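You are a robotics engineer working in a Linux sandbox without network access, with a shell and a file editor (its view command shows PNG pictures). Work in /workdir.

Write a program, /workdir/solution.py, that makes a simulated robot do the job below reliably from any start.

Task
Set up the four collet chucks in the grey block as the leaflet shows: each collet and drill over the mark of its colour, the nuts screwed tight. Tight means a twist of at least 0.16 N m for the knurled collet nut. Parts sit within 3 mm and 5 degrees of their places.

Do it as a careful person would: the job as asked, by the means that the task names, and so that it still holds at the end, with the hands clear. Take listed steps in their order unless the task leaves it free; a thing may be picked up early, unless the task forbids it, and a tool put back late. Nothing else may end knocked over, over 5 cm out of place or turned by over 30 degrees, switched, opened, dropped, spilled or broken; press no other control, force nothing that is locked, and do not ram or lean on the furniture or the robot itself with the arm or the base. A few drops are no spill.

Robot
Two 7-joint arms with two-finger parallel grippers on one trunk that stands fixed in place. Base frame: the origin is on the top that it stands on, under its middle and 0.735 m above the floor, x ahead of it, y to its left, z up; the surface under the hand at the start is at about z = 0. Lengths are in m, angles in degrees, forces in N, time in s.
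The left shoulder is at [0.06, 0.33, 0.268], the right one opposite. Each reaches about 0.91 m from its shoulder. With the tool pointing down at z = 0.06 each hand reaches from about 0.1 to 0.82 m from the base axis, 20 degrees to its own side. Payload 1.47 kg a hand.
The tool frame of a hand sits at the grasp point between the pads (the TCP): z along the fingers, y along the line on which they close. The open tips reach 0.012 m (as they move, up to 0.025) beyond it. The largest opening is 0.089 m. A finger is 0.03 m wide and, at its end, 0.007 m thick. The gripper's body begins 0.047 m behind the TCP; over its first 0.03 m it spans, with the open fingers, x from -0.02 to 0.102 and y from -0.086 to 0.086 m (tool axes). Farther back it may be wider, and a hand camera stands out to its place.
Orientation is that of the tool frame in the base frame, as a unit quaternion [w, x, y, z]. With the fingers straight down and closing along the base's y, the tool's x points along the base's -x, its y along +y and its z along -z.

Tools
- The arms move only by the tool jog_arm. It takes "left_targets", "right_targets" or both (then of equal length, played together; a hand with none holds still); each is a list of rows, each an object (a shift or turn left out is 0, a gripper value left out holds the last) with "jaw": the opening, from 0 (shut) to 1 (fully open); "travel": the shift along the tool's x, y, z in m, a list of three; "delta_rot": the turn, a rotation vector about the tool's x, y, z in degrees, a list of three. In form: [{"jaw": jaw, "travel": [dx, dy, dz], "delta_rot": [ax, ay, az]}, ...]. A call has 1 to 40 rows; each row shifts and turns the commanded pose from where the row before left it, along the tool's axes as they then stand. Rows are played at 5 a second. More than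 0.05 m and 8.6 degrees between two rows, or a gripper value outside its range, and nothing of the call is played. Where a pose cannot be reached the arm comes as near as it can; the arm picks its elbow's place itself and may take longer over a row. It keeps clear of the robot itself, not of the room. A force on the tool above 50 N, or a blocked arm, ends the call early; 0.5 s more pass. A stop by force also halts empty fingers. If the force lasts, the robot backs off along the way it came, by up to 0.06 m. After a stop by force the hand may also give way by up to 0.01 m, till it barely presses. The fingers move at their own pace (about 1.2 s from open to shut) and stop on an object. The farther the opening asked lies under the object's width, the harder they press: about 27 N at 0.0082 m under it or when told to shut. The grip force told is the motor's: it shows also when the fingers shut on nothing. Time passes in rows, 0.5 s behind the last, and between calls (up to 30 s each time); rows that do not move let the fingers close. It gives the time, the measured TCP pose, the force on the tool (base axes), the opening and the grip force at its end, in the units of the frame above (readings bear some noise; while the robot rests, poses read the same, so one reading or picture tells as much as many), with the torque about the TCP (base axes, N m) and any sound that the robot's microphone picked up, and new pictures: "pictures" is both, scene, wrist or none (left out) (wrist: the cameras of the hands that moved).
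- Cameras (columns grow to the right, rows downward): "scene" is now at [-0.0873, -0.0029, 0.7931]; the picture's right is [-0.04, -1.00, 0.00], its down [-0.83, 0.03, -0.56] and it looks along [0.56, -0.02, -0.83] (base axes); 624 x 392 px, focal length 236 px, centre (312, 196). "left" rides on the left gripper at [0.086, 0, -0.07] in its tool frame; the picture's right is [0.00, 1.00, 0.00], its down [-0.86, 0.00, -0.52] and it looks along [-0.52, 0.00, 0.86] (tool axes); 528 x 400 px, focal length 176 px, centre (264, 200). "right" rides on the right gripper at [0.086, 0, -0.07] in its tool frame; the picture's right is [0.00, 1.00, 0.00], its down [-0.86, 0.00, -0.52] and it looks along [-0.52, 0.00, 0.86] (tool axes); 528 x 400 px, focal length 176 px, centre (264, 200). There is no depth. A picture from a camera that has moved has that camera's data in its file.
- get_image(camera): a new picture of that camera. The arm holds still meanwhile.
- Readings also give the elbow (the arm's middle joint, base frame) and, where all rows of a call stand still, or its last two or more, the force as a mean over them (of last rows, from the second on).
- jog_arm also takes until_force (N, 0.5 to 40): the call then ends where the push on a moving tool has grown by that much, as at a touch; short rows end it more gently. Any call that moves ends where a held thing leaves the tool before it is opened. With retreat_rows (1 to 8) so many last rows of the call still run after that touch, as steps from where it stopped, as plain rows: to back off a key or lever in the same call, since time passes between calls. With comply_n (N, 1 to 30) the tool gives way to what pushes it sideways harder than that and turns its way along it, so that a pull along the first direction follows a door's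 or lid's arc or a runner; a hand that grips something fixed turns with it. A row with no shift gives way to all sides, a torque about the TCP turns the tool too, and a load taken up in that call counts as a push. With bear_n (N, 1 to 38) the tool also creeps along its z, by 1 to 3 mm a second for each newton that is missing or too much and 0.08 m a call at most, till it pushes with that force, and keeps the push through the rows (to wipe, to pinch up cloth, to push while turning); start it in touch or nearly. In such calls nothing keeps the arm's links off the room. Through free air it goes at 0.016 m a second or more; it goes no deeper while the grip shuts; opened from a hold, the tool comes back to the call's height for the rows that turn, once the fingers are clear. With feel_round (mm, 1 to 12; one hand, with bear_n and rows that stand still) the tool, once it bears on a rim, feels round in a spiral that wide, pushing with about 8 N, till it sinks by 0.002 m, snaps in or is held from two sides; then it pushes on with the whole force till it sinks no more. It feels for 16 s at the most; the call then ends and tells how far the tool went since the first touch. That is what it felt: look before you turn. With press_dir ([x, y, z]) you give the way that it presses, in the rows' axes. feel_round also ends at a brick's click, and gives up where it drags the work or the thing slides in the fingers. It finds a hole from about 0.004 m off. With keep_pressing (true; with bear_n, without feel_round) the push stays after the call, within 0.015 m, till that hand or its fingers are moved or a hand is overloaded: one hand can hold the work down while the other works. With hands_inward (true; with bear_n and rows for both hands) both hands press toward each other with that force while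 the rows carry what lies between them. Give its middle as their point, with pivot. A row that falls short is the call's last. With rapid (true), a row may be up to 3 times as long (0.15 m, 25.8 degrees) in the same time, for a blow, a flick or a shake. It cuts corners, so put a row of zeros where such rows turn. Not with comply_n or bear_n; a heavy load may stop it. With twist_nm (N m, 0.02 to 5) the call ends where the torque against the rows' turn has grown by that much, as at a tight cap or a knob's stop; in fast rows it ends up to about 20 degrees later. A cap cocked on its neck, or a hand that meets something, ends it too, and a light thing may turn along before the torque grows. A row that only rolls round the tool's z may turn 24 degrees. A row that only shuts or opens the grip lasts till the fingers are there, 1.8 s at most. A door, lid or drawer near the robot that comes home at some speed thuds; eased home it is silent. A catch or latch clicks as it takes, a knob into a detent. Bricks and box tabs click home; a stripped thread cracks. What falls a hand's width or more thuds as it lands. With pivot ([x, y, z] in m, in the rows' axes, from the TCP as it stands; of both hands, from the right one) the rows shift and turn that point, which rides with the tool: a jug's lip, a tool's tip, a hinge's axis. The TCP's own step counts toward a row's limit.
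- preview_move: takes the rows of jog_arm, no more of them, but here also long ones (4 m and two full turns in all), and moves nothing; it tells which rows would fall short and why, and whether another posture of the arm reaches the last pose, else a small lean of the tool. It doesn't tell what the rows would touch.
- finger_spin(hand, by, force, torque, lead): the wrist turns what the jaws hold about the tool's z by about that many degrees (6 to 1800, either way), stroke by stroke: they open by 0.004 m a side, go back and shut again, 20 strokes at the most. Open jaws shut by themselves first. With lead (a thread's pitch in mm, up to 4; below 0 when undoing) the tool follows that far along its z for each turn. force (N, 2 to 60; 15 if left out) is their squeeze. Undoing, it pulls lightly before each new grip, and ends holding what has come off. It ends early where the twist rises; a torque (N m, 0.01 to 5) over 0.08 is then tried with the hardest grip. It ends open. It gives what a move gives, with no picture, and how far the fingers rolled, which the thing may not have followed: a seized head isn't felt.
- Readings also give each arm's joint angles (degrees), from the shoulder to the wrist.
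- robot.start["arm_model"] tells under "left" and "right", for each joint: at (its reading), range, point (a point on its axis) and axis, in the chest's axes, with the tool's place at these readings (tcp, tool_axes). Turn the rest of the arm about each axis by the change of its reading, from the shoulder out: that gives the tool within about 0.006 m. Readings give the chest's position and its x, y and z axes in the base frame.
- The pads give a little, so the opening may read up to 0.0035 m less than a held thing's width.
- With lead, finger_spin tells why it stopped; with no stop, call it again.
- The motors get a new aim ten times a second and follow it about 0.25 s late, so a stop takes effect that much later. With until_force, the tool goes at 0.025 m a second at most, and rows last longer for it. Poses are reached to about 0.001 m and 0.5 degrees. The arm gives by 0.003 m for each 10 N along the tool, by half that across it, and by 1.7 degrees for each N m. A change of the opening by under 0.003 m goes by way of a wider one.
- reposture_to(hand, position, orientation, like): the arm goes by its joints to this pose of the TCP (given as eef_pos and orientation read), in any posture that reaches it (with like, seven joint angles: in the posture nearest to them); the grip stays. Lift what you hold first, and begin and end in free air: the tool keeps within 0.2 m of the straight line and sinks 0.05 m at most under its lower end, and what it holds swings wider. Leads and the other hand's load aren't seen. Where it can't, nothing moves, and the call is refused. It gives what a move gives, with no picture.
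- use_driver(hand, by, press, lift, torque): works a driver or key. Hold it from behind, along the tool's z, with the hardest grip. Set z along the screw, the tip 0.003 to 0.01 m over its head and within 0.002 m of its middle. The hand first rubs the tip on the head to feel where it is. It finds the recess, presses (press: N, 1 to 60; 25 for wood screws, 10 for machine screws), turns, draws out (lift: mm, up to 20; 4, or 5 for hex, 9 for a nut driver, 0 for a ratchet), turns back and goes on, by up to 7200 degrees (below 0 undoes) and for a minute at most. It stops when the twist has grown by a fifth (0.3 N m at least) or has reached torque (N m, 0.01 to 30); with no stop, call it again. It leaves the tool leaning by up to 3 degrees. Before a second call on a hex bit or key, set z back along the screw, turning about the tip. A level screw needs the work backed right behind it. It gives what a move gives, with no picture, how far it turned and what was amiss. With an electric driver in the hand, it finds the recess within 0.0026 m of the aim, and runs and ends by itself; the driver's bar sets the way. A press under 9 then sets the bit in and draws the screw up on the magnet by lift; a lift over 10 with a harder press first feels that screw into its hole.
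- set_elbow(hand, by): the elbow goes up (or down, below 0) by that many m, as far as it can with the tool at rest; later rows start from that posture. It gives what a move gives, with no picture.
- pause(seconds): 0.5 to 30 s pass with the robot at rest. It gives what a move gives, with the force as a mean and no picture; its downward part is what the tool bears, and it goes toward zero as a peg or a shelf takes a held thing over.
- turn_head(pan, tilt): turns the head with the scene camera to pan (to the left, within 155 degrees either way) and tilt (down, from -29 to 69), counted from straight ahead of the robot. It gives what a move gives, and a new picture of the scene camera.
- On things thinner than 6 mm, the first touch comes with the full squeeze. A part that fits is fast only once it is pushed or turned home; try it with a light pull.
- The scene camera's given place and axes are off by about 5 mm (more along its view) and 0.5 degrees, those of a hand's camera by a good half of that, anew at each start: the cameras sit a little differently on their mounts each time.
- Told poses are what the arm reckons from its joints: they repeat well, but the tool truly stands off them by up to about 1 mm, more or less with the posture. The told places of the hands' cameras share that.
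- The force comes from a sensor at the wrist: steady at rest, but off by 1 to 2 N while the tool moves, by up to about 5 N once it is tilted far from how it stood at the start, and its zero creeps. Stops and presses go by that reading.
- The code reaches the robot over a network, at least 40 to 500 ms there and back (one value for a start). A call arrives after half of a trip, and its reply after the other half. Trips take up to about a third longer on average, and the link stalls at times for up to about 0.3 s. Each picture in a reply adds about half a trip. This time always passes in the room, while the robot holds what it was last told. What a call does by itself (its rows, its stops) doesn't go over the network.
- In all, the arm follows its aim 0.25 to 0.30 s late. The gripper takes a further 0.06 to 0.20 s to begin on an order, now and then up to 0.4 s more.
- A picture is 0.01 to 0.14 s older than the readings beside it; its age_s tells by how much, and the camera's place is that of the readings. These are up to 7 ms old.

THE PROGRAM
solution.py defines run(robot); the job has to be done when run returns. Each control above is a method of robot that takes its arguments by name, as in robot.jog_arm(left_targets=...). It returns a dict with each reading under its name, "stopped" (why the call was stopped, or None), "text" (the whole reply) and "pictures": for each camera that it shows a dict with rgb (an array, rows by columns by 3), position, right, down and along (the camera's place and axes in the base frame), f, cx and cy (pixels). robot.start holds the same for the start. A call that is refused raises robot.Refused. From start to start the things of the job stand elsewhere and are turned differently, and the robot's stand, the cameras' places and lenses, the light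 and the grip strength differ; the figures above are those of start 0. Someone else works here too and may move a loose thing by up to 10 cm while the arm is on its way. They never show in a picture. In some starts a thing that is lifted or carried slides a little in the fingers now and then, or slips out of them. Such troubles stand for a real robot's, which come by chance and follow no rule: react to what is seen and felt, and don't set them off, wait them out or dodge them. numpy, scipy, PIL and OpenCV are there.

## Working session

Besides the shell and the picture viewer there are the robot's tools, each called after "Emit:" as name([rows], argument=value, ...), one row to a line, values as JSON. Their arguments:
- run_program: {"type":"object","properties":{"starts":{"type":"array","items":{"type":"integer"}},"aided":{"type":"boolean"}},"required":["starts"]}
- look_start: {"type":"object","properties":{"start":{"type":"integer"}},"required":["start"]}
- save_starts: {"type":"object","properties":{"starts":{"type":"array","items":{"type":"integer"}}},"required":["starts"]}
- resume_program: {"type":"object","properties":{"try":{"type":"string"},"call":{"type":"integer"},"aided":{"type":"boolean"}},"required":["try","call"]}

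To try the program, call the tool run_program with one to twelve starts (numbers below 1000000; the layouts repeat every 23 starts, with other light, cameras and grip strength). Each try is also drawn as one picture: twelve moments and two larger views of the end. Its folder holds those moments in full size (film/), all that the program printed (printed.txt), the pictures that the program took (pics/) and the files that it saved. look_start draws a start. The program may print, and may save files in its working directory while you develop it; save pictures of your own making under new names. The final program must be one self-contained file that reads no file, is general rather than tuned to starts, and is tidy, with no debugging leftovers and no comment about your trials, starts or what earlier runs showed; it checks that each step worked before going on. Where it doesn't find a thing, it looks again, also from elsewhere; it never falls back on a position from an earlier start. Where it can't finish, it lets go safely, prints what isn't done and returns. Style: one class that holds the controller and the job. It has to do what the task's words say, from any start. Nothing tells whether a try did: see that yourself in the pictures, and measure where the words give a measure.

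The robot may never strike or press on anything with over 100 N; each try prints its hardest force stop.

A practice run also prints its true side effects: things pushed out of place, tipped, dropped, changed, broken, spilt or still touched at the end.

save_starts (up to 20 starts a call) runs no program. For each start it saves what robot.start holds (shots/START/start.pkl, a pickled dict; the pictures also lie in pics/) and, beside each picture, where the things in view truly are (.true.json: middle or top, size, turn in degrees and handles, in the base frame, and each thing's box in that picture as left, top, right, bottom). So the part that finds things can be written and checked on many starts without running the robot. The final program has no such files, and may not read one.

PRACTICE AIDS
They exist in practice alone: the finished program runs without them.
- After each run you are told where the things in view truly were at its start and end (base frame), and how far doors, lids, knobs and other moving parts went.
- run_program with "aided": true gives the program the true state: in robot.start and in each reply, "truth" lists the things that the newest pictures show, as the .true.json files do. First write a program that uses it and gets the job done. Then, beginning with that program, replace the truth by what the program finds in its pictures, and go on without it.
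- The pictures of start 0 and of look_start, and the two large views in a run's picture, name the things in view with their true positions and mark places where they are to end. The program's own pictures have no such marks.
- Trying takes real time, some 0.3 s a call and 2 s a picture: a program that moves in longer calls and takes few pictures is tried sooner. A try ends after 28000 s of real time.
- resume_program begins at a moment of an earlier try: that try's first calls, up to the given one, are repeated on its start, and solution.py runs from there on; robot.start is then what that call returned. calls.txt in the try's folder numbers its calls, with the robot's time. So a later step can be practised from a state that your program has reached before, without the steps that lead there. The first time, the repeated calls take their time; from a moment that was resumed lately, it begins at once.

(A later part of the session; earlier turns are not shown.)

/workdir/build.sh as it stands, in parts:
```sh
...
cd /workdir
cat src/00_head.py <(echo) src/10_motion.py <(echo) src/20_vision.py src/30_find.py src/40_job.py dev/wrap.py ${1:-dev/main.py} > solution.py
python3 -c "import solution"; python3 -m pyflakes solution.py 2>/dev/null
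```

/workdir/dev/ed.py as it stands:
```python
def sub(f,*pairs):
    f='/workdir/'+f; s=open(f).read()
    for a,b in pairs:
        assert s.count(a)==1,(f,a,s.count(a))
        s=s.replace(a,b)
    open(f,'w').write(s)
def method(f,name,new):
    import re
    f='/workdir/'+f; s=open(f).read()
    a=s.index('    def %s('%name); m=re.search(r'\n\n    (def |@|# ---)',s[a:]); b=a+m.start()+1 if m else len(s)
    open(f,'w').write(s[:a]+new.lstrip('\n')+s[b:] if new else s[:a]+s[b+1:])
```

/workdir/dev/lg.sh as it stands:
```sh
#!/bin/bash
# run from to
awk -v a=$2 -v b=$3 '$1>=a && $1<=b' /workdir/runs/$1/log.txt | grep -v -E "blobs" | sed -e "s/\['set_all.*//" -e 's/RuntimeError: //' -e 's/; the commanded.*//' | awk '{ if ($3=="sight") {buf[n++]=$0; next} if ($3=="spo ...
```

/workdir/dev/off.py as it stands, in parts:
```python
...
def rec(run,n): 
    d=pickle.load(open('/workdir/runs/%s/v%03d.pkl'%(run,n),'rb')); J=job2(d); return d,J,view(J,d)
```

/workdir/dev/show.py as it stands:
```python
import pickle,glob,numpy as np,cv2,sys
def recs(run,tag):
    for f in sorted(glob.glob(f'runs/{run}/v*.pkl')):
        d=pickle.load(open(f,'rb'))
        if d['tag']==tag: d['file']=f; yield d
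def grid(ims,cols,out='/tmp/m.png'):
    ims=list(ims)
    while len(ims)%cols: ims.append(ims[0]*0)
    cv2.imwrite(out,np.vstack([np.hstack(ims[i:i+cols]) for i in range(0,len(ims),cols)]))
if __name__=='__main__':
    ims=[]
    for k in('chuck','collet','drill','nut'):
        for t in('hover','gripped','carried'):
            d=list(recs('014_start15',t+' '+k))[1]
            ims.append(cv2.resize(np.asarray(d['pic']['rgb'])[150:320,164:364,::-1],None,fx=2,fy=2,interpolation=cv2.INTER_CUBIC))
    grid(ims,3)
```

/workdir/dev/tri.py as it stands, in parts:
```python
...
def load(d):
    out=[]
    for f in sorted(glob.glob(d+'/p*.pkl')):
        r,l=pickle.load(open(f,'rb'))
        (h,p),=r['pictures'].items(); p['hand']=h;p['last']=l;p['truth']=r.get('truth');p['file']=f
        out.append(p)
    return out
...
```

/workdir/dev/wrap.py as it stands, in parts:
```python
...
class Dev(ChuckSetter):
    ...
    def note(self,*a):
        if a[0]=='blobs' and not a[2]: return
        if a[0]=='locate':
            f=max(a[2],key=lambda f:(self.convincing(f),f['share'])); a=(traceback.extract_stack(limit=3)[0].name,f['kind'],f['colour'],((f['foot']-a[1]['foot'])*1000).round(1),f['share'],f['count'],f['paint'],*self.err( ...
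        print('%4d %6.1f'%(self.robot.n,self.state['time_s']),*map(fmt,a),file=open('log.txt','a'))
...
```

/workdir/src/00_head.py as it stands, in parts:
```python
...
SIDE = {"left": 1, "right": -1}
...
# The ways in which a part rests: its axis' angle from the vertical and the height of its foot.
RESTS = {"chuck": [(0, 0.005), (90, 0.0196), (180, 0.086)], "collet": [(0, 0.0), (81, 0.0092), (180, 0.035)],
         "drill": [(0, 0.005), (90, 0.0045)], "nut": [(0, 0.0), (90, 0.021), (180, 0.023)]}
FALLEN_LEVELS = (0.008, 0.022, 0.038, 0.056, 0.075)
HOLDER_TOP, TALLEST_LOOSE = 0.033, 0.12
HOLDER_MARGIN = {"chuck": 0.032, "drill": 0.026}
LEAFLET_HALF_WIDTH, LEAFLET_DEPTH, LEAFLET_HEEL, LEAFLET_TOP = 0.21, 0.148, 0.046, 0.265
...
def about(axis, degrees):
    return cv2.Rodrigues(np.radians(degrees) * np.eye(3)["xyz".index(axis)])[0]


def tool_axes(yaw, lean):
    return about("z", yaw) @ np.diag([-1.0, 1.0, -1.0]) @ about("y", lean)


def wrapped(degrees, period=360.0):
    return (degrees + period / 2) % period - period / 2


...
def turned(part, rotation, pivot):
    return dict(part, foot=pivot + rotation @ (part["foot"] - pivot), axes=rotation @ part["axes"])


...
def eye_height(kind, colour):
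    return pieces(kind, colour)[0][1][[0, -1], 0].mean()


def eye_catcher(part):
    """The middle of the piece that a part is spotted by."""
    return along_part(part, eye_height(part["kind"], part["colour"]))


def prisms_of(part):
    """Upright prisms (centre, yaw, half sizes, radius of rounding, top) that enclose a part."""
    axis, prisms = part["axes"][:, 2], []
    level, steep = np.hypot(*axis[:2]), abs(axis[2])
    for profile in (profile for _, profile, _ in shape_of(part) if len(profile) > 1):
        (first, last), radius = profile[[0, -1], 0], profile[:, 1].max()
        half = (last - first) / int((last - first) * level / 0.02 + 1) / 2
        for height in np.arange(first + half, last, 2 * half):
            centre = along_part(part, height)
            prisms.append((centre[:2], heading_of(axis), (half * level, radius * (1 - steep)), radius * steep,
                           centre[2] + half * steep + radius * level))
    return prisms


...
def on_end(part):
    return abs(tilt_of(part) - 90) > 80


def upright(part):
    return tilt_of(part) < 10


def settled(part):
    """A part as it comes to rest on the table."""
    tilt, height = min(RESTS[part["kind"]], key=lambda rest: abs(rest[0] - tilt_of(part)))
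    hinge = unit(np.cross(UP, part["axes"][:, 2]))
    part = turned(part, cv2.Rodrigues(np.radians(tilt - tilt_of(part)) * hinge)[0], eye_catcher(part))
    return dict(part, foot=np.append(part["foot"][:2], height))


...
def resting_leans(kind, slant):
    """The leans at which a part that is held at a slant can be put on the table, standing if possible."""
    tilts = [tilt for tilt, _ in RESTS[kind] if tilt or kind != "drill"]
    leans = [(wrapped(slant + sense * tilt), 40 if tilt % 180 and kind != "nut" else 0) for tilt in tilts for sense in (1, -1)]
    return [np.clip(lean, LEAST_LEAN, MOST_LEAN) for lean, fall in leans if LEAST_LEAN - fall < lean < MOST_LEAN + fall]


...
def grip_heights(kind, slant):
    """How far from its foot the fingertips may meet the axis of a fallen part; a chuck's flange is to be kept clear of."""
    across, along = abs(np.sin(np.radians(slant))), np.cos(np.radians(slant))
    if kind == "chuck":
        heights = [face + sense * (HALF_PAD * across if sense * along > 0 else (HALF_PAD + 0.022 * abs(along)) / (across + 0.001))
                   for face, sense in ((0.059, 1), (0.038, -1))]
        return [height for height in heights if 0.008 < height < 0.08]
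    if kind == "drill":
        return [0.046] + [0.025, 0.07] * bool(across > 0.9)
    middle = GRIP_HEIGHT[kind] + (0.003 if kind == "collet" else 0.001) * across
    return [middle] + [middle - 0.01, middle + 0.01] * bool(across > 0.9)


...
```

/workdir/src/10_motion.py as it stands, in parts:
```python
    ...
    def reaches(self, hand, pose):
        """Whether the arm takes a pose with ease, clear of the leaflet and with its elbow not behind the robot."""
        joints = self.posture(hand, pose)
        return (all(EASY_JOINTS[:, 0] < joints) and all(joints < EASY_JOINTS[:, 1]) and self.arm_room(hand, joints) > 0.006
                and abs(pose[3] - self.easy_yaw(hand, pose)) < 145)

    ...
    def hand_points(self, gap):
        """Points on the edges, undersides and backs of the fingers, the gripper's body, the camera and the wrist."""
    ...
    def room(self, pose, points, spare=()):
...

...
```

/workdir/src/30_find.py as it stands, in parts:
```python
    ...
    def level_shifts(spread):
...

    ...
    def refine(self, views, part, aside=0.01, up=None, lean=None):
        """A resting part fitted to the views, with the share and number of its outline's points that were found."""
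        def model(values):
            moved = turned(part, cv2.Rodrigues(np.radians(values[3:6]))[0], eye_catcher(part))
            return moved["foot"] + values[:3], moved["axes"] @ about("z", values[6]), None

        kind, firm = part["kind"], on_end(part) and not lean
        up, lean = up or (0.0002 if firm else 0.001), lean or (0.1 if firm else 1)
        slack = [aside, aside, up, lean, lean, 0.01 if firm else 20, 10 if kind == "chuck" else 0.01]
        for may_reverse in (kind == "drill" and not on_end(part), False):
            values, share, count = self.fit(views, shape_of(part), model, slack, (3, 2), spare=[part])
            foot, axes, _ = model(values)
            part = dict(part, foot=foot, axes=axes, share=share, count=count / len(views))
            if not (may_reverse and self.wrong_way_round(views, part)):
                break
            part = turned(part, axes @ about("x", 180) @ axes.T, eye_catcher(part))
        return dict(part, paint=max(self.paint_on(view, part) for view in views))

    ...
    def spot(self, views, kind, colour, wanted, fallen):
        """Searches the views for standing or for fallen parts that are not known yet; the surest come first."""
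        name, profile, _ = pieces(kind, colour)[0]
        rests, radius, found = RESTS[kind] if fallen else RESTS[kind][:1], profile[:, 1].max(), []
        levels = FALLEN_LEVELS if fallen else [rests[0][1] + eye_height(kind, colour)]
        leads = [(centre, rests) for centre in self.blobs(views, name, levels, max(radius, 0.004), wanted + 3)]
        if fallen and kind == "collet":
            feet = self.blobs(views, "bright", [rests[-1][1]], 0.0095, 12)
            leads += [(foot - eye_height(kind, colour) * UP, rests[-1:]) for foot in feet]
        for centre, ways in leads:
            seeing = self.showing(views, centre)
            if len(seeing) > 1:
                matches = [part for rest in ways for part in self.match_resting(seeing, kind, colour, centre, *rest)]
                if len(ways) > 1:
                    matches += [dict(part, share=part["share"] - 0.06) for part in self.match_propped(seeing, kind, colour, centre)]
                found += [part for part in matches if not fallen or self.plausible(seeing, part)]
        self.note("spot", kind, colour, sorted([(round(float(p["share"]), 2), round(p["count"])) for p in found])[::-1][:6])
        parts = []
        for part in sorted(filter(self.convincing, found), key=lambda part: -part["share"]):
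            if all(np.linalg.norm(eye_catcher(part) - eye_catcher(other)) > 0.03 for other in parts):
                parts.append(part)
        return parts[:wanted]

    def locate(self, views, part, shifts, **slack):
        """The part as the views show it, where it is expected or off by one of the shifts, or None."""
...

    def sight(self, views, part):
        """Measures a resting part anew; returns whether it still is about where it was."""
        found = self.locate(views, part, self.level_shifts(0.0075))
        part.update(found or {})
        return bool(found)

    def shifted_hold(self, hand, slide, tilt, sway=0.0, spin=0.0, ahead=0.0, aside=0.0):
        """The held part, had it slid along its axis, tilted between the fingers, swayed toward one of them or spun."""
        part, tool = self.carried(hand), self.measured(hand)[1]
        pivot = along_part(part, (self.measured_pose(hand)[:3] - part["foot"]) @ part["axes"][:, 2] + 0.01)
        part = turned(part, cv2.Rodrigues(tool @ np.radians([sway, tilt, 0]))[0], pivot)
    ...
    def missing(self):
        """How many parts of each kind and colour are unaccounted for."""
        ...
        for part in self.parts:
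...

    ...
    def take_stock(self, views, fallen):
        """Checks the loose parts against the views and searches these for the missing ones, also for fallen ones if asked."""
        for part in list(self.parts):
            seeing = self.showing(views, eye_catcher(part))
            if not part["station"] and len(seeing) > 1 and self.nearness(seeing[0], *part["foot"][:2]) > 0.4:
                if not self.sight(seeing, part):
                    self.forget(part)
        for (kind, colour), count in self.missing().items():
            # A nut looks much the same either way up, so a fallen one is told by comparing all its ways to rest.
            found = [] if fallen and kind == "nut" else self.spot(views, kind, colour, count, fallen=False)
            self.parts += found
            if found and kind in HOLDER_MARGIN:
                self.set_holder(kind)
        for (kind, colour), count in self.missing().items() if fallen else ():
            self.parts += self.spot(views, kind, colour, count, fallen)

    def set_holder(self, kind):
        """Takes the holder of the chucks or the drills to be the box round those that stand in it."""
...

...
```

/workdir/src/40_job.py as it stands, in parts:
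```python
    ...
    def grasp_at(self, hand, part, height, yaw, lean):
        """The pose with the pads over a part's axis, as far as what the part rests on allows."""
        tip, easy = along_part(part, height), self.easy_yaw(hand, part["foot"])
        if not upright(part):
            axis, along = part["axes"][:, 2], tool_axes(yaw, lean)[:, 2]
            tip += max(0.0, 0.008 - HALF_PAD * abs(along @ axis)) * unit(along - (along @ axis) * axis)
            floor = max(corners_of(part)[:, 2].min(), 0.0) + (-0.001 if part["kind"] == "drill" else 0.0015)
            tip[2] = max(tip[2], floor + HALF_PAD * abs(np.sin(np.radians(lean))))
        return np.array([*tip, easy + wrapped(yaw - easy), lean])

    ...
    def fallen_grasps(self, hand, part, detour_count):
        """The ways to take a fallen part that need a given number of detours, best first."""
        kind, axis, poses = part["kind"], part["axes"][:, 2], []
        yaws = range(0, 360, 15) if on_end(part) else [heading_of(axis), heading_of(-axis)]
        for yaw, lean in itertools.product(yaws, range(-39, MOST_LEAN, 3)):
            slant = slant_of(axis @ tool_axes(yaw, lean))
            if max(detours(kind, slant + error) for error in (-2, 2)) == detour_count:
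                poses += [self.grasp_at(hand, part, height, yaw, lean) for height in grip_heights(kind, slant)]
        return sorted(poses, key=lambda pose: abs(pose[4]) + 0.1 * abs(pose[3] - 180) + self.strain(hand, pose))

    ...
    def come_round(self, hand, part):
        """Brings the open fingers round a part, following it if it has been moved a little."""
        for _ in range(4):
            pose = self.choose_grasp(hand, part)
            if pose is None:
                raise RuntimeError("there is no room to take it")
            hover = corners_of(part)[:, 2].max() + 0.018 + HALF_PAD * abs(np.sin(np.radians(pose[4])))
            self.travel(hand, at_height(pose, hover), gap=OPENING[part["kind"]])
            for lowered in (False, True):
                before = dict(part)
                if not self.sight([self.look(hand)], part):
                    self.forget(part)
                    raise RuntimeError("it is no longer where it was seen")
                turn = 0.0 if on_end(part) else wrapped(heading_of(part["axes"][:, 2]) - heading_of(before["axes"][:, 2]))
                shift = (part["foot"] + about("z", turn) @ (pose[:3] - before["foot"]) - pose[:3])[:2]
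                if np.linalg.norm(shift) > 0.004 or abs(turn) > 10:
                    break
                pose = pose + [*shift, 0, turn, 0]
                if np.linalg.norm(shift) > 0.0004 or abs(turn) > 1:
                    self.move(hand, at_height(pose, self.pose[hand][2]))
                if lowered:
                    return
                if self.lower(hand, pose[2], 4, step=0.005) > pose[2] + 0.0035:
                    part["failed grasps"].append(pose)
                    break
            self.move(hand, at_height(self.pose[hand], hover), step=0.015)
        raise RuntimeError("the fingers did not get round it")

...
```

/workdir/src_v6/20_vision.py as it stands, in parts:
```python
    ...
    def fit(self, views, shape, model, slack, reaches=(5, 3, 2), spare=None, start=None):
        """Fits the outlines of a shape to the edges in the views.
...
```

```bash
cd /workdir; cat > /tmp/e.py <<'E'
exec(open('dev/ed.py').read())
F='src/30_find.py'; G='src/40_job.py'; H='src/00_head.py'
method(F,'sight','''
    def sight(self, views, part):
        """Measures a resting part anew; returns whether it still is about where it was."""
        guesses = [part, reversed_part(part)] if part["kind"] == "nut" and on_end(part) else [part]
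        fits = filter(None, (self.locate(views, guess, self.level_shifts(0.0075)) for guess in guesses))
        # A nut on its head shows fewer clear edges than one that stands right.
        found = max(fits, key=lambda fit: fit["share"] - 0.1 * upright(fit), default={})
        part.update(found)
        return bool(found)
''')
sub(F,('''            part = turned(part, axes @ about("x", 180) @ axes.T, eye_catcher(part))
''','''            part = reversed_part(part)
'''),
('''        rests, radius, found = RESTS[kind] if fallen else RESTS[kind][:1], profile[:, 1].max(), []
        levels = FALLEN_LEVELS if fallen else [rests[0][1] + eye_height(kind, colour)]
''','''        radius, found = profile[:, 1].max(), []
        rests = sorted({(0, HOLDER_FLOOR * (kind in HOLDER_MARGIN)), *RESTS[kind] * fallen})
        levels = FALLEN_LEVELS if fallen else [rests[0][1] + eye_height(kind, colour)]
'''),
('''        for (kind, colour), count in self.missing().items():
            # A nut looks much the same either way up, so a fallen one is told by comparing all its ways to rest.
            found = [] if fallen and kind == "nut" else self.spot(views, kind, colour, count, fallen=False)
            self.parts += found
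            if found and kind in HOLDER_MARGIN:
                self.set_holder(kind)
        for (kind, colour), count in self.missing().items() if fallen else ():
            self.parts += self.spot(views, kind, colour, count, fallen)
''','''        for (kind, colour), count in self.missing().items():
            self.add_found(kind, self.spot(views, kind, colour, count, fallen and not colour))
        for (kind, colour), count in self.missing().items():
            if fallen and colour:
                self.add_found(kind, self.spot(views, kind, colour, count, fallen))
'''))
method(F,'set_holder','''
    def add_found(self, kind, found):
        """Notes parts of a kind. The holder of the chucks or drills is taken to be the box round those in it."""
        def in_holder(part):
            return (part["kind"] == kind and upright(part) and not part["station"]
                    and abs(part["foot"][2] - HOLDER_FLOOR) < 0.002)

        self.parts += found
        if kind in HOLDER_MARGIN and any(map(in_holder, found)):
            feet = [part["foot"][:2] for part in filter(in_holder, self.parts)]
            centre, size, yaw = cv2.minAreaRect(np.float32(feet) * 1000)
            half = np.array(size) / 2000 + HOLDER_MARGIN[kind]
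            self.fixtures[kind, len(self.fixtures)] = (np.array(centre) / 1000, yaw, half, 0, HOLDER_TOP)
''')
sub(H,('''RESTS = {"chuck": [(0, 0.005), (90''','''RESTS = {"chuck": [(0, 0.0), (90'''),('"drill": [(0, 0.005), (90, 0.0045)]','"drill": [(90, 0.0045)]'),
('HOLDER_TOP, TALLEST_LOOSE = 0.033, 0.12','HOLDER_FLOOR, HOLDER_TOP, TALLEST_LOOSE = 0.005, 0.033, 0.12'),
('''    tilts = [tilt for tilt, _ in RESTS[kind] if tilt or kind != "drill"]
    leans = [(wrapped(slant + sense * tilt), 40 if tilt % 180 and kind != "nut" else 0) for tilt in tilts for sense in (1, -1)]
''','''    leans = [(wrapped(slant + sense * tilt), 40 if tilt % 180 and kind != "nut" else 0)
             for tilt, _ in RESTS[kind] for sense in (1, -1)]
'''),
('''def prisms_of(part):''','''def reversed_part(part):
    return turned(part, part["axes"] @ about("x", 180) @ part["axes"].T, eye_catcher(part))


def prisms_of(part):'''))
sub(G,('''        if not upright(part):
            part.update(settled(part))''','''        if part["stood at"] is None:
            part.update(settled(part))'''),
('''if np.linalg.norm(shift) > 0.004 or abs(turn) > 10:''','''if np.linalg.norm(shift) > 0.004 or abs(turn) > 10 or upright(part) != upright(before):'''))
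E
python3 /tmp/e.py; ./build.sh /tmp/main.py
```

```text
(no output)
```

Emit:
resume_program(try="032_start1016", call=218, aided=true)

```text
start 1016: the program ran to its end; ended at 490 s after 102 calls; force stops 0; side effects: none; picture: runs/036_start1016/film.png
truly, at the start (base frame, m): collet chuck middle [0.49, -0.284, 0.048], turned 160.0 degrees; six millimetre collet middle [0.563, 0.228, 0.018], turned 80.0 degrees; six millimetre drill middle [0.364, 0.339, 0.05], turned 112.0 degrees; collet chuck middle [0.49, -0.2, 0.048], turned 110.0 degrees; eight millimetre collet middle [0.459, 0.354, 0.018], turned 97.0 degrees; eight millimetre drill middle [0.336, 0.409, 0.053], turned 112.0 degrees; collet chuck middle [0.41, -0.285, 0.048], turned -170.0 degrees; ten millimetre collet middle [0.531, 0.392, 0.018], turned 114.0 degrees; ten millimetre drill middle [0.379, 0.303, 0.056], turned 112.0 degrees; collet chuck middle [0.41, -0.201, 0.048], turned 55.0 degrees; twelve millimetre collet middle [0.393, 0.227, 0.018], turned 106.0 degrees; twelve millimetre drill middle [0.35, 0.374, 0.059], turned 112.0 degrees; knurled collet nut middle [0.489, -0.101, 0.012], turned -19.0 degrees; knurled collet nut middle [0.511, -0.019, 0.012], turned 26.0 degrees; knurled collet nut middle [0.524, 0.057, 0.012], turned 0.0 degrees; knurled collet nut middle [0.466, 0.216, 0.012], turned -15.0 degrees
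truly, at the end (base frame, m): collet chuck middle [0.41, 0.003, 0.049], turned 90.0 degrees; six millimetre collet middle [0.41, -0.073, 0.088], turned 90.0 degrees; collet chuck middle [0.41, 0.153, 0.049], turned 90.0 degrees; eight millimetre collet middle [0.446, 0.365, 0.012], turned -6.0 degrees; eight millimetre drill middle [0.336, 0.409, 0.053], turned 112.0 degrees; collet chuck middle [0.41, -0.072, 0.049], turned -90.0 degrees; ten millimetre collet middle [0.531, 0.392, 0.018], turned 114.0 degrees; ten millimetre drill middle [0.378, 0.303, 0.056], turned 112.0 degrees; collet chuck middle [0.41, 0.078, 0.049], turned 90.0 degrees; twelve millimetre collet middle [0.393, 0.227, 0.018], turned 106.0 degrees; twelve millimetre drill middle [0.35, 0.374, 0.059], turned 112.0 degrees; knurled collet nut middle [0.489, -0.101, 0.012], turned -19.0 degrees; knurled collet nut middle [0.511, -0.019, 0.012], turned 26.0 degrees; knurled collet nut middle [0.524, 0.057, 0.012], turned 0.0 degrees; knurled collet nut middle [0.466, 0.216, 0.012], turned -15.0 degrees; drill block middle [0.357, 0.356, 0.016], turned 112.0 degrees
the fingers did not close on it
stopped in row 3 (left hand): the held thing left the tool; the commanded pose is now the measured one
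stopped in row 8 (left hand): the held thing left the tool; the commanded pose is now the measured one
placed False
```

Emit:
resume_program(try="032_start1018", call=275, aided=true)

```text
start 1018: the program ran to its end; ended at 549 s after 69 calls; force stops 0; side effects: none; picture: runs/037_start1018/film.png
truly, at the start (base frame, m): collet chuck middle [0.402, -0.358, 0.048], turned 128.0 degrees; six millimetre collet middle [0.569, 0.262, 0.018], turned 114.0 degrees; six millimetre drill middle [0.282, 0.352, 0.05], turned 78.0 degrees; collet chuck middle [0.446, -0.287, 0.048], turned 78.0 degrees; eight millimetre collet middle [0.488, 0.389, 0.018], turned 107.0 degrees; eight millimetre drill middle [0.297, 0.427, 0.053], turned 78.0 degrees; collet chuck middle [0.334, -0.316, 0.048], turned 158.0 degrees; ten millimetre collet middle [0.419, 0.44, 0.018], turned 119.0 degrees; ten millimetre drill middle [0.274, 0.315, 0.056], turned 78.0 degrees; collet chuck middle [0.378, -0.245, 0.048], turned 23.0 degrees; twelve millimetre collet middle [0.468, 0.336, 0.018], turned 108.0 degrees; twelve millimetre drill middle [0.29, 0.389, 0.059], turned 78.0 degrees; knurled collet nut middle [0.526, -0.114, 0.012], turned 18.0 degrees; knurled collet nut middle [0.505, -0.033, 0.012], turned 14.0 degrees; knurled collet nut middle [0.549, 0.092, 0.012], turned 10.0 degrees; knurled collet nut middle [0.427, 0.243, 0.012], turned -8.0 degrees
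truly, at the end (base frame, m): collet chuck middle [0.41, -0.072, 0.049], turned 91.0 degrees; six millimetre collet middle [0.41, -0.072, 0.088], turned 133.0 degrees; six millimetre drill middle [0.409, -0.072, 0.115], turned 118.0 degrees; collet chuck middle [0.41, 0.078, 0.049], turned 89.0 degrees; eight millimetre collet middle [0.41, 0.003, 0.088], turned 106.0 degrees; eight millimetre drill middle [0.41, 0.003, 0.118], turned 58.0 degrees; collet chuck middle [0.41, 0.003, 0.049], turned 90.0 degrees; ten millimetre collet middle [0.41, 0.078, 0.088], turned 130.0 degrees; ten millimetre drill middle [0.41, 0.078, 0.121], turned 88.0 degrees; collet chuck middle [0.41, 0.153, 0.049], turned 90.0 degrees; twelve millimetre collet middle [0.41, 0.153, 0.088], turned 172.0 degrees; twelve millimetre drill middle [0.409, 0.153, 0.124], turned 88.0 degrees; knurled collet nut middle [0.526, -0.114, 0.012], turned 18.0 degrees; knurled collet nut middle [0.505, -0.033, 0.012], turned 14.0 degrees; knurled collet nut middle [0.549, 0.092, 0.012], turned 10.0 degrees; knurled collet nut middle [0.427, 0.243, 0.012], turned -8.0 degrees
```

```bash
cd /workdir; dev/lg.sh 036_start1016 0 420 200 | grep -v -E "spot" | head -50;  dev/lg.sh 037_start1018 0 420 150 | grep -v -E "spot|sight" 
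```

```text
   0  320.7 == bring collet yellow v057
   5  330.7 <genexpr> collet yellow [0.3, -2.5, 0.7] 0.79 93.0 0.17 err [0.5, -0.8, 0.1] tilt 82 yaw 64.0
   8  334.1 <genexpr> collet yellow [1.3, -1.3, 0.4] 0.77 106.0 0.07 err [1.9, -2.1, 0.6] tilt 82 yaw 64.0
  11  339.0 TROUBLE the fingers did not close on it ['until', 'bring', 'bring', 'pick', 'pick']
  12  341.6 == recovered v059
  22  349.8 <genexpr> nut None [0.1, 0.0, 0.0] 0.83 81.33 1.0 err [0.2, 0.1, -0.7] tilt 0 yaw -15.0
  22  349.8 <genexpr> nut None [-0.2, 2.1, -0.1] 0.41 48.0 1.0 err [-0.1, 2.2, -0.8] tilt 0 yaw -15.0
  22  349.8 <genexpr> collet green [-0.1, -0.1, -0.0] 0.96 57.0 0.76 err [-0.4, 0.4, -0.5] tilt 0 yaw 114.0
  22  349.8 <genexpr> collet blue [0.1, 0.1, 0.0] 0.88 55.33 0.78 err [-0.3, 0.1, -0.4] tilt 0 yaw 106.0
  22  349.8 <genexpr> drill red [0.1, -0.0, 0.0] 0.7 26.0 0.57 err [-0.0, -0.6, -0.0] tilt 0 yaw 112.0
  22  349.8 <genexpr> drill yellow [-0.0, -0.0, -0.0] 0.66 28.33 0.88 err [-0.1, 0.0, -0.0] tilt 0 yaw 112.0
  22  349.8 <genexpr> drill green [0.3, -0.0, -0.0] 0.73 34.67 0.64 err [-0.7, 0.1, -0.1] tilt 0 yaw 112.0
  22  349.8 <genexpr> drill blue [0.2, -0.1, -0.0] 0.78 41.33 0.54 err [0.4, -0.2, -0.1] tilt 0 yaw 112.0
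  22  349.8 stock 5.94 {} [('collet', 'yellow', [431.0, 370.0, 9.0], [-0.84, 0.52, 0.16])]
  22  349.8 == bring collet yellow v063
  27  365.9 <genexpr> collet yellow [0.8, -2.3, 1.1] 0.76 90.0 0.15 err [0.7, -1.0, 0.6] tilt 82 yaw 66.0
  30  369.4 <genexpr> collet yellow [0.8, -0.9, -0.5] 0.8 109.0 0.03 err [1.4, -2.0, 0.3] tilt 82 yaw 66.0
  33  371.8    > jog_arm stopped in row 3 (left hand): the held thing left the tool
  33  373.0 TROUBLE stopped in row 3 (left hand): the held thing left the tool
  35  376.6 == recovered v065
  45  385.1 <genexpr> nut None [-0.1, 0.0, -0.1] 0.83 81.67 1.0 err [0.1, 0.1, -0.8] tilt 0 yaw -15.0
  45  385.1 <genexpr> nut None [-0.4, 2.2, -0.1] 0.37 44.0 1.0 err [-0.2, 2.3, -0.8] tilt 0 yaw -15.0
  45  385.1 <genexpr> collet green [-0.1, -0.1, -0.0] 0.97 58.0 0.76 err [-0.5, 0.3, -0.5] tilt 0 yaw 114.0
  45  385.1 <genexpr> collet blue [-0.2, -0.1, 0.0] 0.89 56.0 0.77 err [-0.5, 0.0, -0.4] tilt 0 yaw 106.0
  45  385.1 <genexpr> drill red [-0.1, -0.1, -0.0] 0.72 27.0 0.48 err [-0.1, -0.6, -0.0] tilt 0 yaw 112.0
  45  385.1 <genexpr> drill yellow [-0.0, -0.1, -0.0] 0.69 29.33 0.91 err [-0.2, -0.0, -0.0] tilt 0 yaw 112.0
  45  385.1 <genexpr> drill green [-0.2, -0.2, -0.0] 0.63 30.33 0.65 err [-0.9, -0.0, -0.1] tilt 0 yaw 112.0
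  45  385.1 <genexpr> drill blue [-0.2, 0.0, -0.0] 0.78 41.0 0.47 err [0.1, -0.2, -0.1] tilt 0 yaw 112.0
  45  385.1 stock 6.19 {} [('collet', 'yellow', [421.0, 373.0, 9.0], [-0.9, 0.41, 0.15])]
  45  385.1 == bring collet yellow v069
  51  405.7 drag [394.46, 384.61, 23.36, 225000.0, 0.0] 26.75 [-1.0, 0.0, 4.6]
  52  408.3 drag [414.26, 404.41, 23.36, 225000.0, 0.0] 26.75 [-1.3, 1.1, 6.4]
  53  409.7 dragged True collet [394.0, 385.0, 13.0] [[414.0, 404.0, 63.0, 225.0, 0.0], [460.0, -320.0, 230.0, 180.0, 0.0]]
  63  419.7 <genexpr> nut None [0.0, 0.0, -0.1] 0.81 80.67 1.0 err [0.1, 0.2, -0.9] tilt 0 yaw -15.0
  63  419.7 <genexpr> nut None [-0.4, 2.1, -0.1] 0.37 43.33 1.0 err [-0.3, 2.3, -0.9] tilt 0 yaw -15.0
  63  419.7 <genexpr> collet green [0.0, 0.1, -0.0] 0.96 57.0 0.72 err [-0.5, 0.4, -0.5] tilt 0 yaw 114.0
  63  419.7 <genexpr> collet blue [0.0, 0.1, -0.0] 0.87 55.0 0.78 err [-0.5, 0.1, -0.4] tilt 0 yaw 106.0
  63  419.7 <genexpr> drill red [-0.1, 0.1, 0.0] 0.71 26.33 0.54 err [-0.2, -0.6, -0.0] tilt 0 yaw 112.0
  63  419.7 <genexpr> drill yellow [-0.1, 0.1, -0.0] 0.67 29.0 0.83 err [-0.3, 0.1, -0.0] tilt 0 yaw 112.0
  63  419.7 <genexpr> drill green [-0.1, 0.1, -0.0] 0.67 32.67 0.58 err [-1.0, 0.1, -0.1] tilt 0 yaw 112.0
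  63  419.7 <genexpr> drill blue [-0.2, 0.2, -0.0] 0.75 39.67 0.49 err [-0.1, 0.0, -0.1] tilt 0 yaw 112.0
  63  419.7 stock 5.69 {} [('collet', 'yellow', [429.0, 373.0, 9.0], [-0.73, 0.66, 0.15])]
  63  419.7 == bring collet yellow v073
  68  434.9 <genexpr> collet yellow [4.1, 1.5, 0.5] 0.74 87.0 0.15 err [1.1, -1.1, 0.2] tilt 82 yaw 128.0
  71  438.6 <genexpr> collet yellow [1.0, -0.5, 0.1] 0.79 109.0 0.07 err [2.0, -1.9, 0.5] tilt 82 yaw 128.0
  74  442.4 picked collet left [424.0, 380.0, 9.0, 148.0, -30.0] slant -110.76 21.6 [2.6, 16.7, -1.0, 123.6, -15.7, 67.0, -20.8]
  74  442.4 put down [520.0, 310.0, 9.0, 258.0, -30.0]
  75  442.4    > jog_arm stopped in row 8 (left hand): the held thing left the tool
  75  445.2 TROUBLE stopped in row 8 (left hand): the held thing left the tool
  77  448.2 == recovered v075
   0  432.0 == bring drill yellow v069
   5  440.3 <genexpr> drill yellow [0.5, 0.5, -0.0] 0.77 50.0 0.93 err [1.1, 0.6, -0.0] tilt 0 yaw 78.0
   8  443.3 <genexpr> drill yellow [0.3, -0.1, -0.0] 0.74 59.0 0.92 err [1.3, 0.5, -0.0] tilt 0 yaw 78.0
  10  446.4 picked drill left [298.0, 428.0, 94.0, 200.0, -15.0] slant -14.94 8.0 [-21.9, -23.3, 0.0, 149.9, -0.5, 68.2, -1.5]
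  10  446.4 SLID 34.0
  14  454.2 held drill [-33.96, -0.0, -0.05, 0.0, -0.0, 0.25] 0.84
  16  460.4 lowered drill yellow [0.0, 0.0] 0 69.92 [0.1, -0.6, 0.5]
  18  462.8 == bring drill green v072
  22  467.9 <genexpr> drill green [1.5, 0.2, -0.0] 0.73 52.0 0.68 err [2.0, 0.5, -0.0] tilt 0 yaw 78.0
  25  470.9 <genexpr> drill green [-0.5, 0.1, -0.0] 0.81 71.0 0.76 err [1.4, 0.5, -0.0] tilt 0 yaw 78.0
  28  474.9 picked drill left [275.0, 316.0, 100.0, 170.0, -15.0] slant -15.12 9.9 [5.2, -33.4, 0.1, 156.1, -1.2, 72.3, -4.3]
  28  474.9 SLID 40.0
  31  480.1 held drill [-40.4, 0.0, -0.02, 0.0, 0.0, 0.06] 0.78
  33  485.8 lowered drill green [0.0, 0.0] 0 69.55 [0.1, -0.7, 0.1]
  35  488.1 == bring drill red v075
  40  494.1 <genexpr> drill red [0.3, -0.6, -0.0] 0.8 47.0 0.75 err [0.5, 0.0, -0.0] tilt 0 yaw 78.0
  43  498.0 <genexpr> drill red [0.5, -0.1, -0.0] 0.76 67.0 0.78 err [0.9, -0.1, -0.0] tilt 0 yaw 78.0
  46  502.1 picked drill left [283.0, 352.0, 66.0, 140.0, -15.0] slant -15.11 6.0 [4.4, -31.4, -0.9, 161.4, -10.4, 62.7, -30.4]
  46  502.1 SLID 6.0
  49  508.9 held drill [-6.04, -0.0, 0.03, 0.0, -0.0, -0.3] 0.77
  51  516.8 lowered drill red [0.0, 0.0] 0 69.8 [0.0, -0.3, 0.6]
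  53  519.1 == bring drill blue v078
  57  524.8 <genexpr> drill blue [0.6, -0.0, -0.0] 0.73 56.0 0.58 err [0.7, -0.2, -0.1] tilt 0 yaw 78.0
  60  530.3 <genexpr> drill blue [0.1, -0.1, 0.0] 0.81 93.0 0.69 err [0.8, -0.3, -0.0] tilt 0 yaw 78.0
  62  533.5 picked drill left [291.0, 390.0, 60.0, 170.0, -15.0] slant -14.99 12.0 [-8.9, -24.7, -0.8, 157.3, -5.9, 61.7, -15.9]
  62  533.5 SLID 0.0
  65  538.8 held drill [-0.11, -0.0, -0.03, -0.0, -0.0, -0.14] 0.85
  67  547.0 lowered drill blue [0.0, 0.0] 0 69.95 [0.8, -0.3, 0.4]
```

```bash
cd /workdir; cat > /tmp/e.py <<'E'
exec(open('dev/ed.py').read())
F='src/30_find.py'; G='src/40_job.py'; H='src/00_head.py'
sub(H,('''    return [middle] + [middle - 0.01, middle + 0.01] * bool(across > 0.9)''','''    return [middle] + [eye_height(kind, "red") + shift for shift in (0, -0.011, 0.011) if across > 0.9]'''))
sub(G,('''        return sorted(poses, key=lambda pose: abs(pose[4]) + 0.1''','''        if kind == "collet" and not on_end(part):
            # Pads that only reach its taper squeeze a collet out.
            poses = [pose for pose in poses if (pose[:3] - eye_catcher(part)) @ tool_axes(*pose[3:])[:, 2] > 0.004]
        return sorted(poses, key=lambda pose: abs(pose[4]) + 0.1'''))
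sub('dev/wrap.py',("traceback.extract_stack(limit=3)[0].name,f","traceback.extract_stack(limit=3)[0].name.replace('<genexpr>','sight'),f"))
E
python3 /tmp/e.py; ./build.sh /tmp/main.py
```

```text
(no output)
```

Emit:
resume_program(try="032_start1016", call=218, aided=true)

```text
start 1016: the program ran to its end; ended at 424 s after 62 calls; force stops 0; side effects: none; picture: runs/038_start1016/film.png
truly, at the start (base frame, m): collet chuck middle [0.49, -0.284, 0.048], turned 160.0 degrees; six millimetre collet middle [0.563, 0.228, 0.018], turned 80.0 degrees; six millimetre drill middle [0.364, 0.339, 0.05], turned 112.0 degrees; collet chuck middle [0.49, -0.2, 0.048], turned 110.0 degrees; eight millimetre collet middle [0.459, 0.354, 0.018], turned 97.0 degrees; eight millimetre drill middle [0.336, 0.409, 0.053], turned 112.0 degrees; collet chuck middle [0.41, -0.285, 0.048], turned -170.0 degrees; ten millimetre collet middle [0.531, 0.392, 0.018], turned 114.0 degrees; ten millimetre drill middle [0.379, 0.303, 0.056], turned 112.0 degrees; collet chuck middle [0.41, -0.201, 0.048], turned 55.0 degrees; twelve millimetre collet middle [0.393, 0.227, 0.018], turned 106.0 degrees; twelve millimetre drill middle [0.35, 0.374, 0.059], turned 112.0 degrees; knurled collet nut middle [0.489, -0.101, 0.012], turned -19.0 degrees; knurled collet nut middle [0.511, -0.019, 0.012], turned 26.0 degrees; knurled collet nut middle [0.524, 0.057, 0.012], turned 0.0 degrees; knurled collet nut middle [0.466, 0.216, 0.012], turned -15.0 degrees
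truly, at the end (base frame, m): collet chuck middle [0.41, 0.003, 0.049], turned 90.0 degrees; six millimetre collet middle [0.41, -0.073, 0.088], turned 90.0 degrees; collet chuck middle [0.41, 0.153, 0.049], turned 90.0 degrees; eight millimetre collet middle [0.409, 0.003, 0.088], turned -176.0 degrees; eight millimetre drill middle [0.336, 0.409, 0.053], turned 112.0 degrees; collet chuck middle [0.41, -0.072, 0.049], turned -90.0 degrees; ten millimetre collet middle [0.531, 0.392, 0.018], turned 114.0 degrees; ten millimetre drill middle [0.379, 0.303, 0.056], turned 112.0 degrees; collet chuck middle [0.41, 0.078, 0.049], turned 90.0 degrees; twelve millimetre collet middle [0.393, 0.227, 0.018], turned 106.0 degrees; twelve millimetre drill middle [0.35, 0.374, 0.059], turned 112.0 degrees; knurled collet nut middle [0.489, -0.101, 0.012], turned -19.0 degrees; knurled collet nut middle [0.511, -0.019, 0.012], turned 26.0 degrees; knurled collet nut middle [0.524, 0.057, 0.012], turned 0.0 degrees; knurled collet nut middle [0.466, 0.216, 0.012], turned -15.0 degrees; leaflet middle [0.232, 0.008, 0.133], turned 88.0 degrees
placed True
```

```bash
cd /workdir; dev/lg.sh 038_start1016 0 420 200 | grep -v -E "spot" | head -50
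```

```text
   0  320.7 == bring collet yellow v057
   6  335.5 drag [408.65, 382.56, 23.43, 210000.0, 0.0] 26.59 [-1.7, 0.5, 7.2]
   7  338.1 drag [432.89, 396.56, 23.43, 210000.0, 0.0] 26.59 [-1.3, 0.7, 5.4]
   8  339.5 dragged True collet [409.0, 383.0, 13.0] [[433.0, 397.0, 63.0, 210.0, 0.0], [460.0, -320.0, 230.0, 180.0, 0.0]]
  18  349.9 stock 6.26 {} [('collet', 'yellow', [446.0, 367.0, 9.0], [-0.78, 0.61, 0.16])]
  18  349.9 == bring collet yellow v061
  23  364.2 sight collet yellow [-0.4, -1.0, 0.4] 0.71 76.0 0.36 err [-0.1, -0.3, -0.1] tilt 82 yaw 72.0
  26  367.4 sight collet yellow [0.4, -0.1, 0.5] 0.65 93.0 0.16 err [0.3, -0.5, 0.2] tilt 82 yaw 72.0
  28  370.5 picked collet left [429.0, 379.0, 7.0, 140.0, 0.0] slant -81.9 25.2 [-5.5, -1.7, -2.2, 148.5, 0.0, 33.2, -47.3]
  28  370.5 put down [445.0, 400.0, 7.0, 110.0, -1.0]
  42  391.2 stock 1.81 {} [('collet', 'yellow', [454.0, 381.0, 9.0], [-0.38, 0.91, 0.15])]
  42  391.2 == bring collet yellow v067
  48  402.9 sight collet yellow [-0.3, 0.5, 0.3] 0.58 42.0 0.67 err [-1.5, 1.2, -0.5] tilt 82 yaw 48.0
  51  406.2 sight collet yellow [-0.8, -0.2, 0.8] 0.58 56.0 0.8 err [-1.5, 1.4, 0.1] tilt 82 yaw 48.0
  54  410.1 picked collet left [446.0, 399.0, 12.0, 111.0, 45.0] slant -37.85 25.2 [-11.3, 12.4, -22.5, 137.9, 58.2, 61.2, -146.7]
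  57  417.1 wider [-2.02, 3.08, 0.02, -0.0, 0.0, -0.05] 0.6
  57  417.1 held collet [-2.05, 3.27, 0.0, -0.0, -0.01, -0.07] 0.62
  59  422.1 lowered collet yellow [0.0, 0.0] 0 75.36 [1.0, -0.2, -0.6]
  62  424.3 in_seat collet yellow [-0.0, 0.1, -0.3] 0.89 55.0 0.73 err [1.1, -0.2, -0.6] tilt 0 yaw -176.0
```

```bash
cd /workdir; cat > /tmp/a.py <<'E'
exec(open('dev/off.py').read())
for n in range(125,152):
    d=pickle.load(open('runs/032_start1016/v%03d.pkl'%n,'rb'))
    t=[(t['centre'],t['tilt'],t['yaw']) for t in d['truth'] if t['name']=='twelve millimetre drill']
    if t: print(n,t)
# trough reach
for run,n in (('035_start1015',81),('032_start1016',127),('032_start1018',70),('032_start1020',94),('024_start7',96)):
    d,J,v=rec(run,n); J.held={h:None for h in SIDE}; J.parts=[p for p in J.parts if upright(p)]
    for dy in (-0.075,-0.0375,0.0,0.075):
      y=J.block[1]+dy
      foot=J.leaflet[0][0]+(LEAFLET_DEPTH-(y-J.leaflet[0][1])*J.leaflet[1][1,0])/J.leaflet[1][0,0]
      out=[]
      for gap,yaws in ((0.024,(90,270)),(0.014,(90,270)),(0,range(0,360,15))):
        pts=J.hand_points(gap); ok=[]
        for x in np.arange(0.27,0.372,0.004):
            if any(J.room(np.array([x,y,0.002,yaw,lean]),pts)>0.0015 and any(J.reaches(h,np.array([x,y,0.002,yaw,lean])) for h in SIDE) for yaw in yaws for lean in (0,10,-10,20,-25,40)): ok.append(round(x*1000))
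        out.append((ok[0],ok[-1]) if ok else None)
      print(run,round(dy,3),'foot',round(foot*1000),out)
E
python3 /tmp/a.py
```

```text
125 [([0.364, 0.096, 0.006], 90, -2.0)]
126 [([0.364, 0.096, 0.006], 90, -2.0)]
127 [([0.364, 0.096, 0.006], 90, -2.0)]
128 [([0.364, 0.096, 0.006], 90, -2.0)]
129 [([0.364, 0.096, 0.006], 90, -2.0)]
130 [([0.364, 0.096, 0.006], 90, -2.0)]
131 [([0.364, 0.096, 0.006], 90, -2.0)]
132 [([0.364, 0.096, 0.006], 90, -2.0)]
133 [([0.364, 0.096, 0.006], 90, -2.0)]
134 [([0.364, 0.096, 0.006], 90, -2.0)]
135 [([0.364, 0.096, 0.006], 90, -2.0)]
136 [([0.364, 0.096, 0.006], 90, -2.0)]
137 [([0.364, 0.096, 0.006], 90, -2.0)]
138 [([0.364, 0.096, 0.006], 90, -2.0)]
139 [([0.364, 0.096, 0.006], 90, -2.0)]
140 [([0.364, 0.096, 0.006], 90, -2.0)]
141 [([0.364, 0.096, 0.006], 90, -2.0)]
142 [([0.364, 0.096, 0.006], 90, -2.0)]
143 [([0.364, 0.096, 0.006], 90, -2.0)]
144 [([0.364, 0.096, 0.006], 90, -2.0)]
145 [([0.364, 0.096, 0.006], 90, -2.0)]
146 [([0.364, 0.096, 0.006], 90, -2.0)]
147 [([0.364, 0.096, 0.006], 90, -2.0)]
148 [([0.364, 0.096, 0.006], 90, -2.0)]
149 [([0.364, 0.096, 0.006], 90, -2.0)]
150 [([0.364, 0.096, 0.006], 90, -2.0)]
151 [([0.364, 0.096, 0.006], 90, -2.0)]
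035_start1015 -0.075 foot 321 [None, None, (338, 354)]
035_start1015 -0.037 foot 327 [None, None, (350, 350)]
035_start1015 0.0 foot 333 [None, None, (350, 354)]
035_start1015 0.075 foot 344 [None, None, None]
032_start1016 -0.075 foot 324 [None, None, (342, 354)]
032_start1016 -0.037 foot 325 [None, None, (350, 354)]
032_start1016 0.0 foot 327 [None, None, (350, 354)]
032_start1016 0.075 foot 330 [None, None, (350, 354)]
032_start1018 -0.075 foot 328 [None, None, (350, 354)]
032_start1018 -0.037 foot 325 [None, None, (350, 350)]
032_start1018 0.0 foot 321 [None, None, (338, 354)]
032_start1018 0.075 foot 314 [None, None, (326, 354)]
032_start1020 -0.075 foot 302 [None, (330, 334), (314, 354)]
032_start1020 -0.037 foot 304 [None, (330, 330), (318, 354)]
032_start1020 0.0 foot 305 [None, (330, 334), (322, 354)]
032_start1020 0.075 foot 309 [None, (334, 334), (322, 354)]
024_start7 -0.075 foot 306 [None, (330, 334), (318, 354)]
024_start7 -0.037 foot 303 [None, (330, 330), (314, 354)]
024_start7 0.0 foot 299 [(330, 330), (326, 334), (310, 354)]
024_start7 0.075 foot 293 [(322, 330), (318, 334), (306, 354)]
```

```bash
cd /workdir; grep -h -H DROP runs/02*/log.txt | sed -e 's/runs\///' -e 's/\/log.txt: *[0-9]* *[0-9.]* DROP//' | python3 -c "
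import sys,re
rows=[]
for l in sys.stdin:
    run,kind,col,rest=l.split(' ',3)
    i=rest.index(']')+1; hand=eval(rest[:i]); T=eval(rest[i:])
    rows.append((kind,hand,T,run))
for kind,hand,T,run in sorted(rows,key=lambda r:(r[0],r[1][0])):
    print(kind[:4],[round(h) for h in hand],[([round(c*1000) for c in t[0]],t[1]) for t in T][:2])
"
```

```text
chuc [373, -233, 130] [([345, -327, 57], 58)]
chuc [378, -381, 130] [([399, -497, 32], 115)]
chuc [384, -188, 129] []
chuc [392, -142, 129] [([400, -209, 44], 16)]
chuc [400, -94, 130] [([410, -101, 68], 73)]
chuc [408, -182, 130] [([315, -244, 25], 90)]
chuc [408, -299, 130] []
chuc [408, -298, 130] []
chuc [409, -158, 130] [([260, -281, 20], 90)]
chuc [411, -20, 130] [([407, -43, 69], 58)]
chuc [416, -117, 130] [([456, -159, 24], 69)]
chuc [416, -118, 130] [([493, -173, 20], 90)]
chuc [417, -93, 130] [([372, -179, 20], 90)]
chuc [418, -239, 105] []
chuc [418, -239, 104] []
chuc [419, -20, 130] [([277, -149, 24], 69)]
chuc [427, -41, 129] [([406, -76, 66], 75)]
chuc [428, -36, 130] [([404, -58, 69], 82)]
chuc [437, -59, 129] [([505, -121, 25], 90)]
chuc [440, -264, 130] []
chuc [442, -33, 129] [([544, -60, 20], 90)]
chuc [452, 13, 130] [([543, -37, 20], 90)]
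chuc [457, -185, 129] []
chuc [468, -300, 130] []
chuc [470, -242, 134] []
chuc [474, -50, 129] [([491, -92, 39], 38)]
chuc [474, -51, 130] [([488, -91, 38], 41)]
chuc [486, -302, 104] []
chuc [489, -152, 130] []
chuc [509, 112, 165] [([553, 207, 24], 69)]
chuc [539, -210, 130] []
coll [380, 220, 105] [([385, 229, 12], 82)]
coll [410, 51, 119] [([419, 42, 104], 80)]
coll [412, 390, 129] [([425, 412, 12], 82)]
coll [420, 221, 128] [([423, 282, 18], 0)]
coll [422, 149, 128] [([544, 220, 12], 82)]
coll [426, 74, 128] [([512, 29, 12], 82)]
coll [427, -52, 128] [([576, 33, 12], 82)]
coll [433, 64, 128] [([475, 117, 12], 82)]
coll [440, 294, 128] [([446, 362, 12], 82)]
coll [441, 199, 128] [([1081, -397, -717], 180)]
coll [445, 258, 128] [([429, 279, 12], 82)]
coll [447, 342, 58] [([445, 343, 18], 0)]
coll [448, 342, 129] [([446, 312, 12], 82)]
coll [450, 96, 129] [([471, 157, 12], 82)]
coll [453, 140, 128] [([448, 250, 18], 180)]
coll [461, 219, 128] [([491, 430, 18], 180)]
coll [469, 410, 129] [([463, 379, 12], 82)]
coll [469, 354, 128] [([470, 378, 18], 0)]
coll [478, 102, 128] [([470, 143, 12], 82)]
coll [481, 330, 128] [([432, 232, 12], 82)]
coll [488, 416, 128] [([488, 416, 18], 0)]
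coll [489, 416, 128] [([499, 410, 12], 82)]
coll [506, 422, 58] [([512, 444, 12], 82)]
coll [510, 326, 128] [([520, 326, 12], 82)]
coll [525, 148, 127] [([550, 212, 12], 82)]
coll [526, 290, 129] [([526, 290, 18], 0)]
coll [529, 212, 128] [([553, 263, 18], 0)]
coll [529, 212, 128] [([559, 264, 18], 0)]
coll [529, 161, 128] [([476, 126, -723], 82)]
coll [533, 332, 128] [([552, 374, 18], 0)]
coll [538, 313, 105] [([517, 297, 12], 82)]
coll [541, 216, 128] [([528, 197, 12], 82)]
coll [545, 302, 129] [([545, 335, 12], 82)]
dril [298, 413, 184] [([297, 412, 53], 0)]
dril [298, 414, 185] [([297, 413, 53], 0)]
dril [298, 413, 164] [([297, 412, 53], 0)]
dril [328, 343, 180] [([328, 342, 50], 0)]
dril [336, 256, 179] [([327, 279, 56], 0)]
dril [337, 256, 179] [([325, 204, 5], 90)]
dril [343, 365, 159] [([342, 366, 59], 0)]
dril [343, 308, 178] [([343, 308, 56], 0)]
dril [344, 308, 159] [([343, 308, 56], 0)]
dril [348, 212, 179] [([306, 304, 56], 0)]
dril [350, 328, 160] [([351, 328, 56], 0)]
dril [361, 292, 178] [([361, 292, 56], 0)]
dril [361, 181, 178] [([302, 167, 5], 90)]
dril [366, 288, 178] [([350, 339, 86], 0)]
dril [373, 350, 100] [([372, 349, 53], 0)]
dril [375, 165, 184] [([357, 156, 4], 90)]
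dril [380, 315, 179] [([546, 457, 6], 90)]
dril [385, 393, 179] [([381, 441, 53], 0)]
dril [386, 161, 179] [([337, 177, 6], 90)]
dril [401, 175, 179] [([486, 801, 6], 90)]
dril [402, 99, 178] [([351, 100, 5], 90)]
dril [404, 122, 178] [([353, 138, 5], 90)]
nut [409, -73, 188] [([1493, -513, -714], 90)]
nut [409, 153, 205] []
nut [409, 3, 194] [([466, -82, 20], 91)]
nut [410, 2, 194] [([587, 199, 12], 180)]
nut [410, 154, 206] [([1585, 300, -723], 180)]
nut [426, 75, 200] [([2887, 495, -714], 90)]
nut [445, -13, 199] [([502, 18, 12], 180)]
nut [468, -84, 122] []
nut [479, 207, 116] [([471, 149, 12], 180)]
nut [481, 55, 200] []
nut [483, -76, 194] [([500, -78, 12], 180)]
nut [505, 72, 199] []
nut [529, 10, 135] []
nut [532, 122, 94] []
nut [553, -108, 188] [([590, -40, -723], 180)]
```

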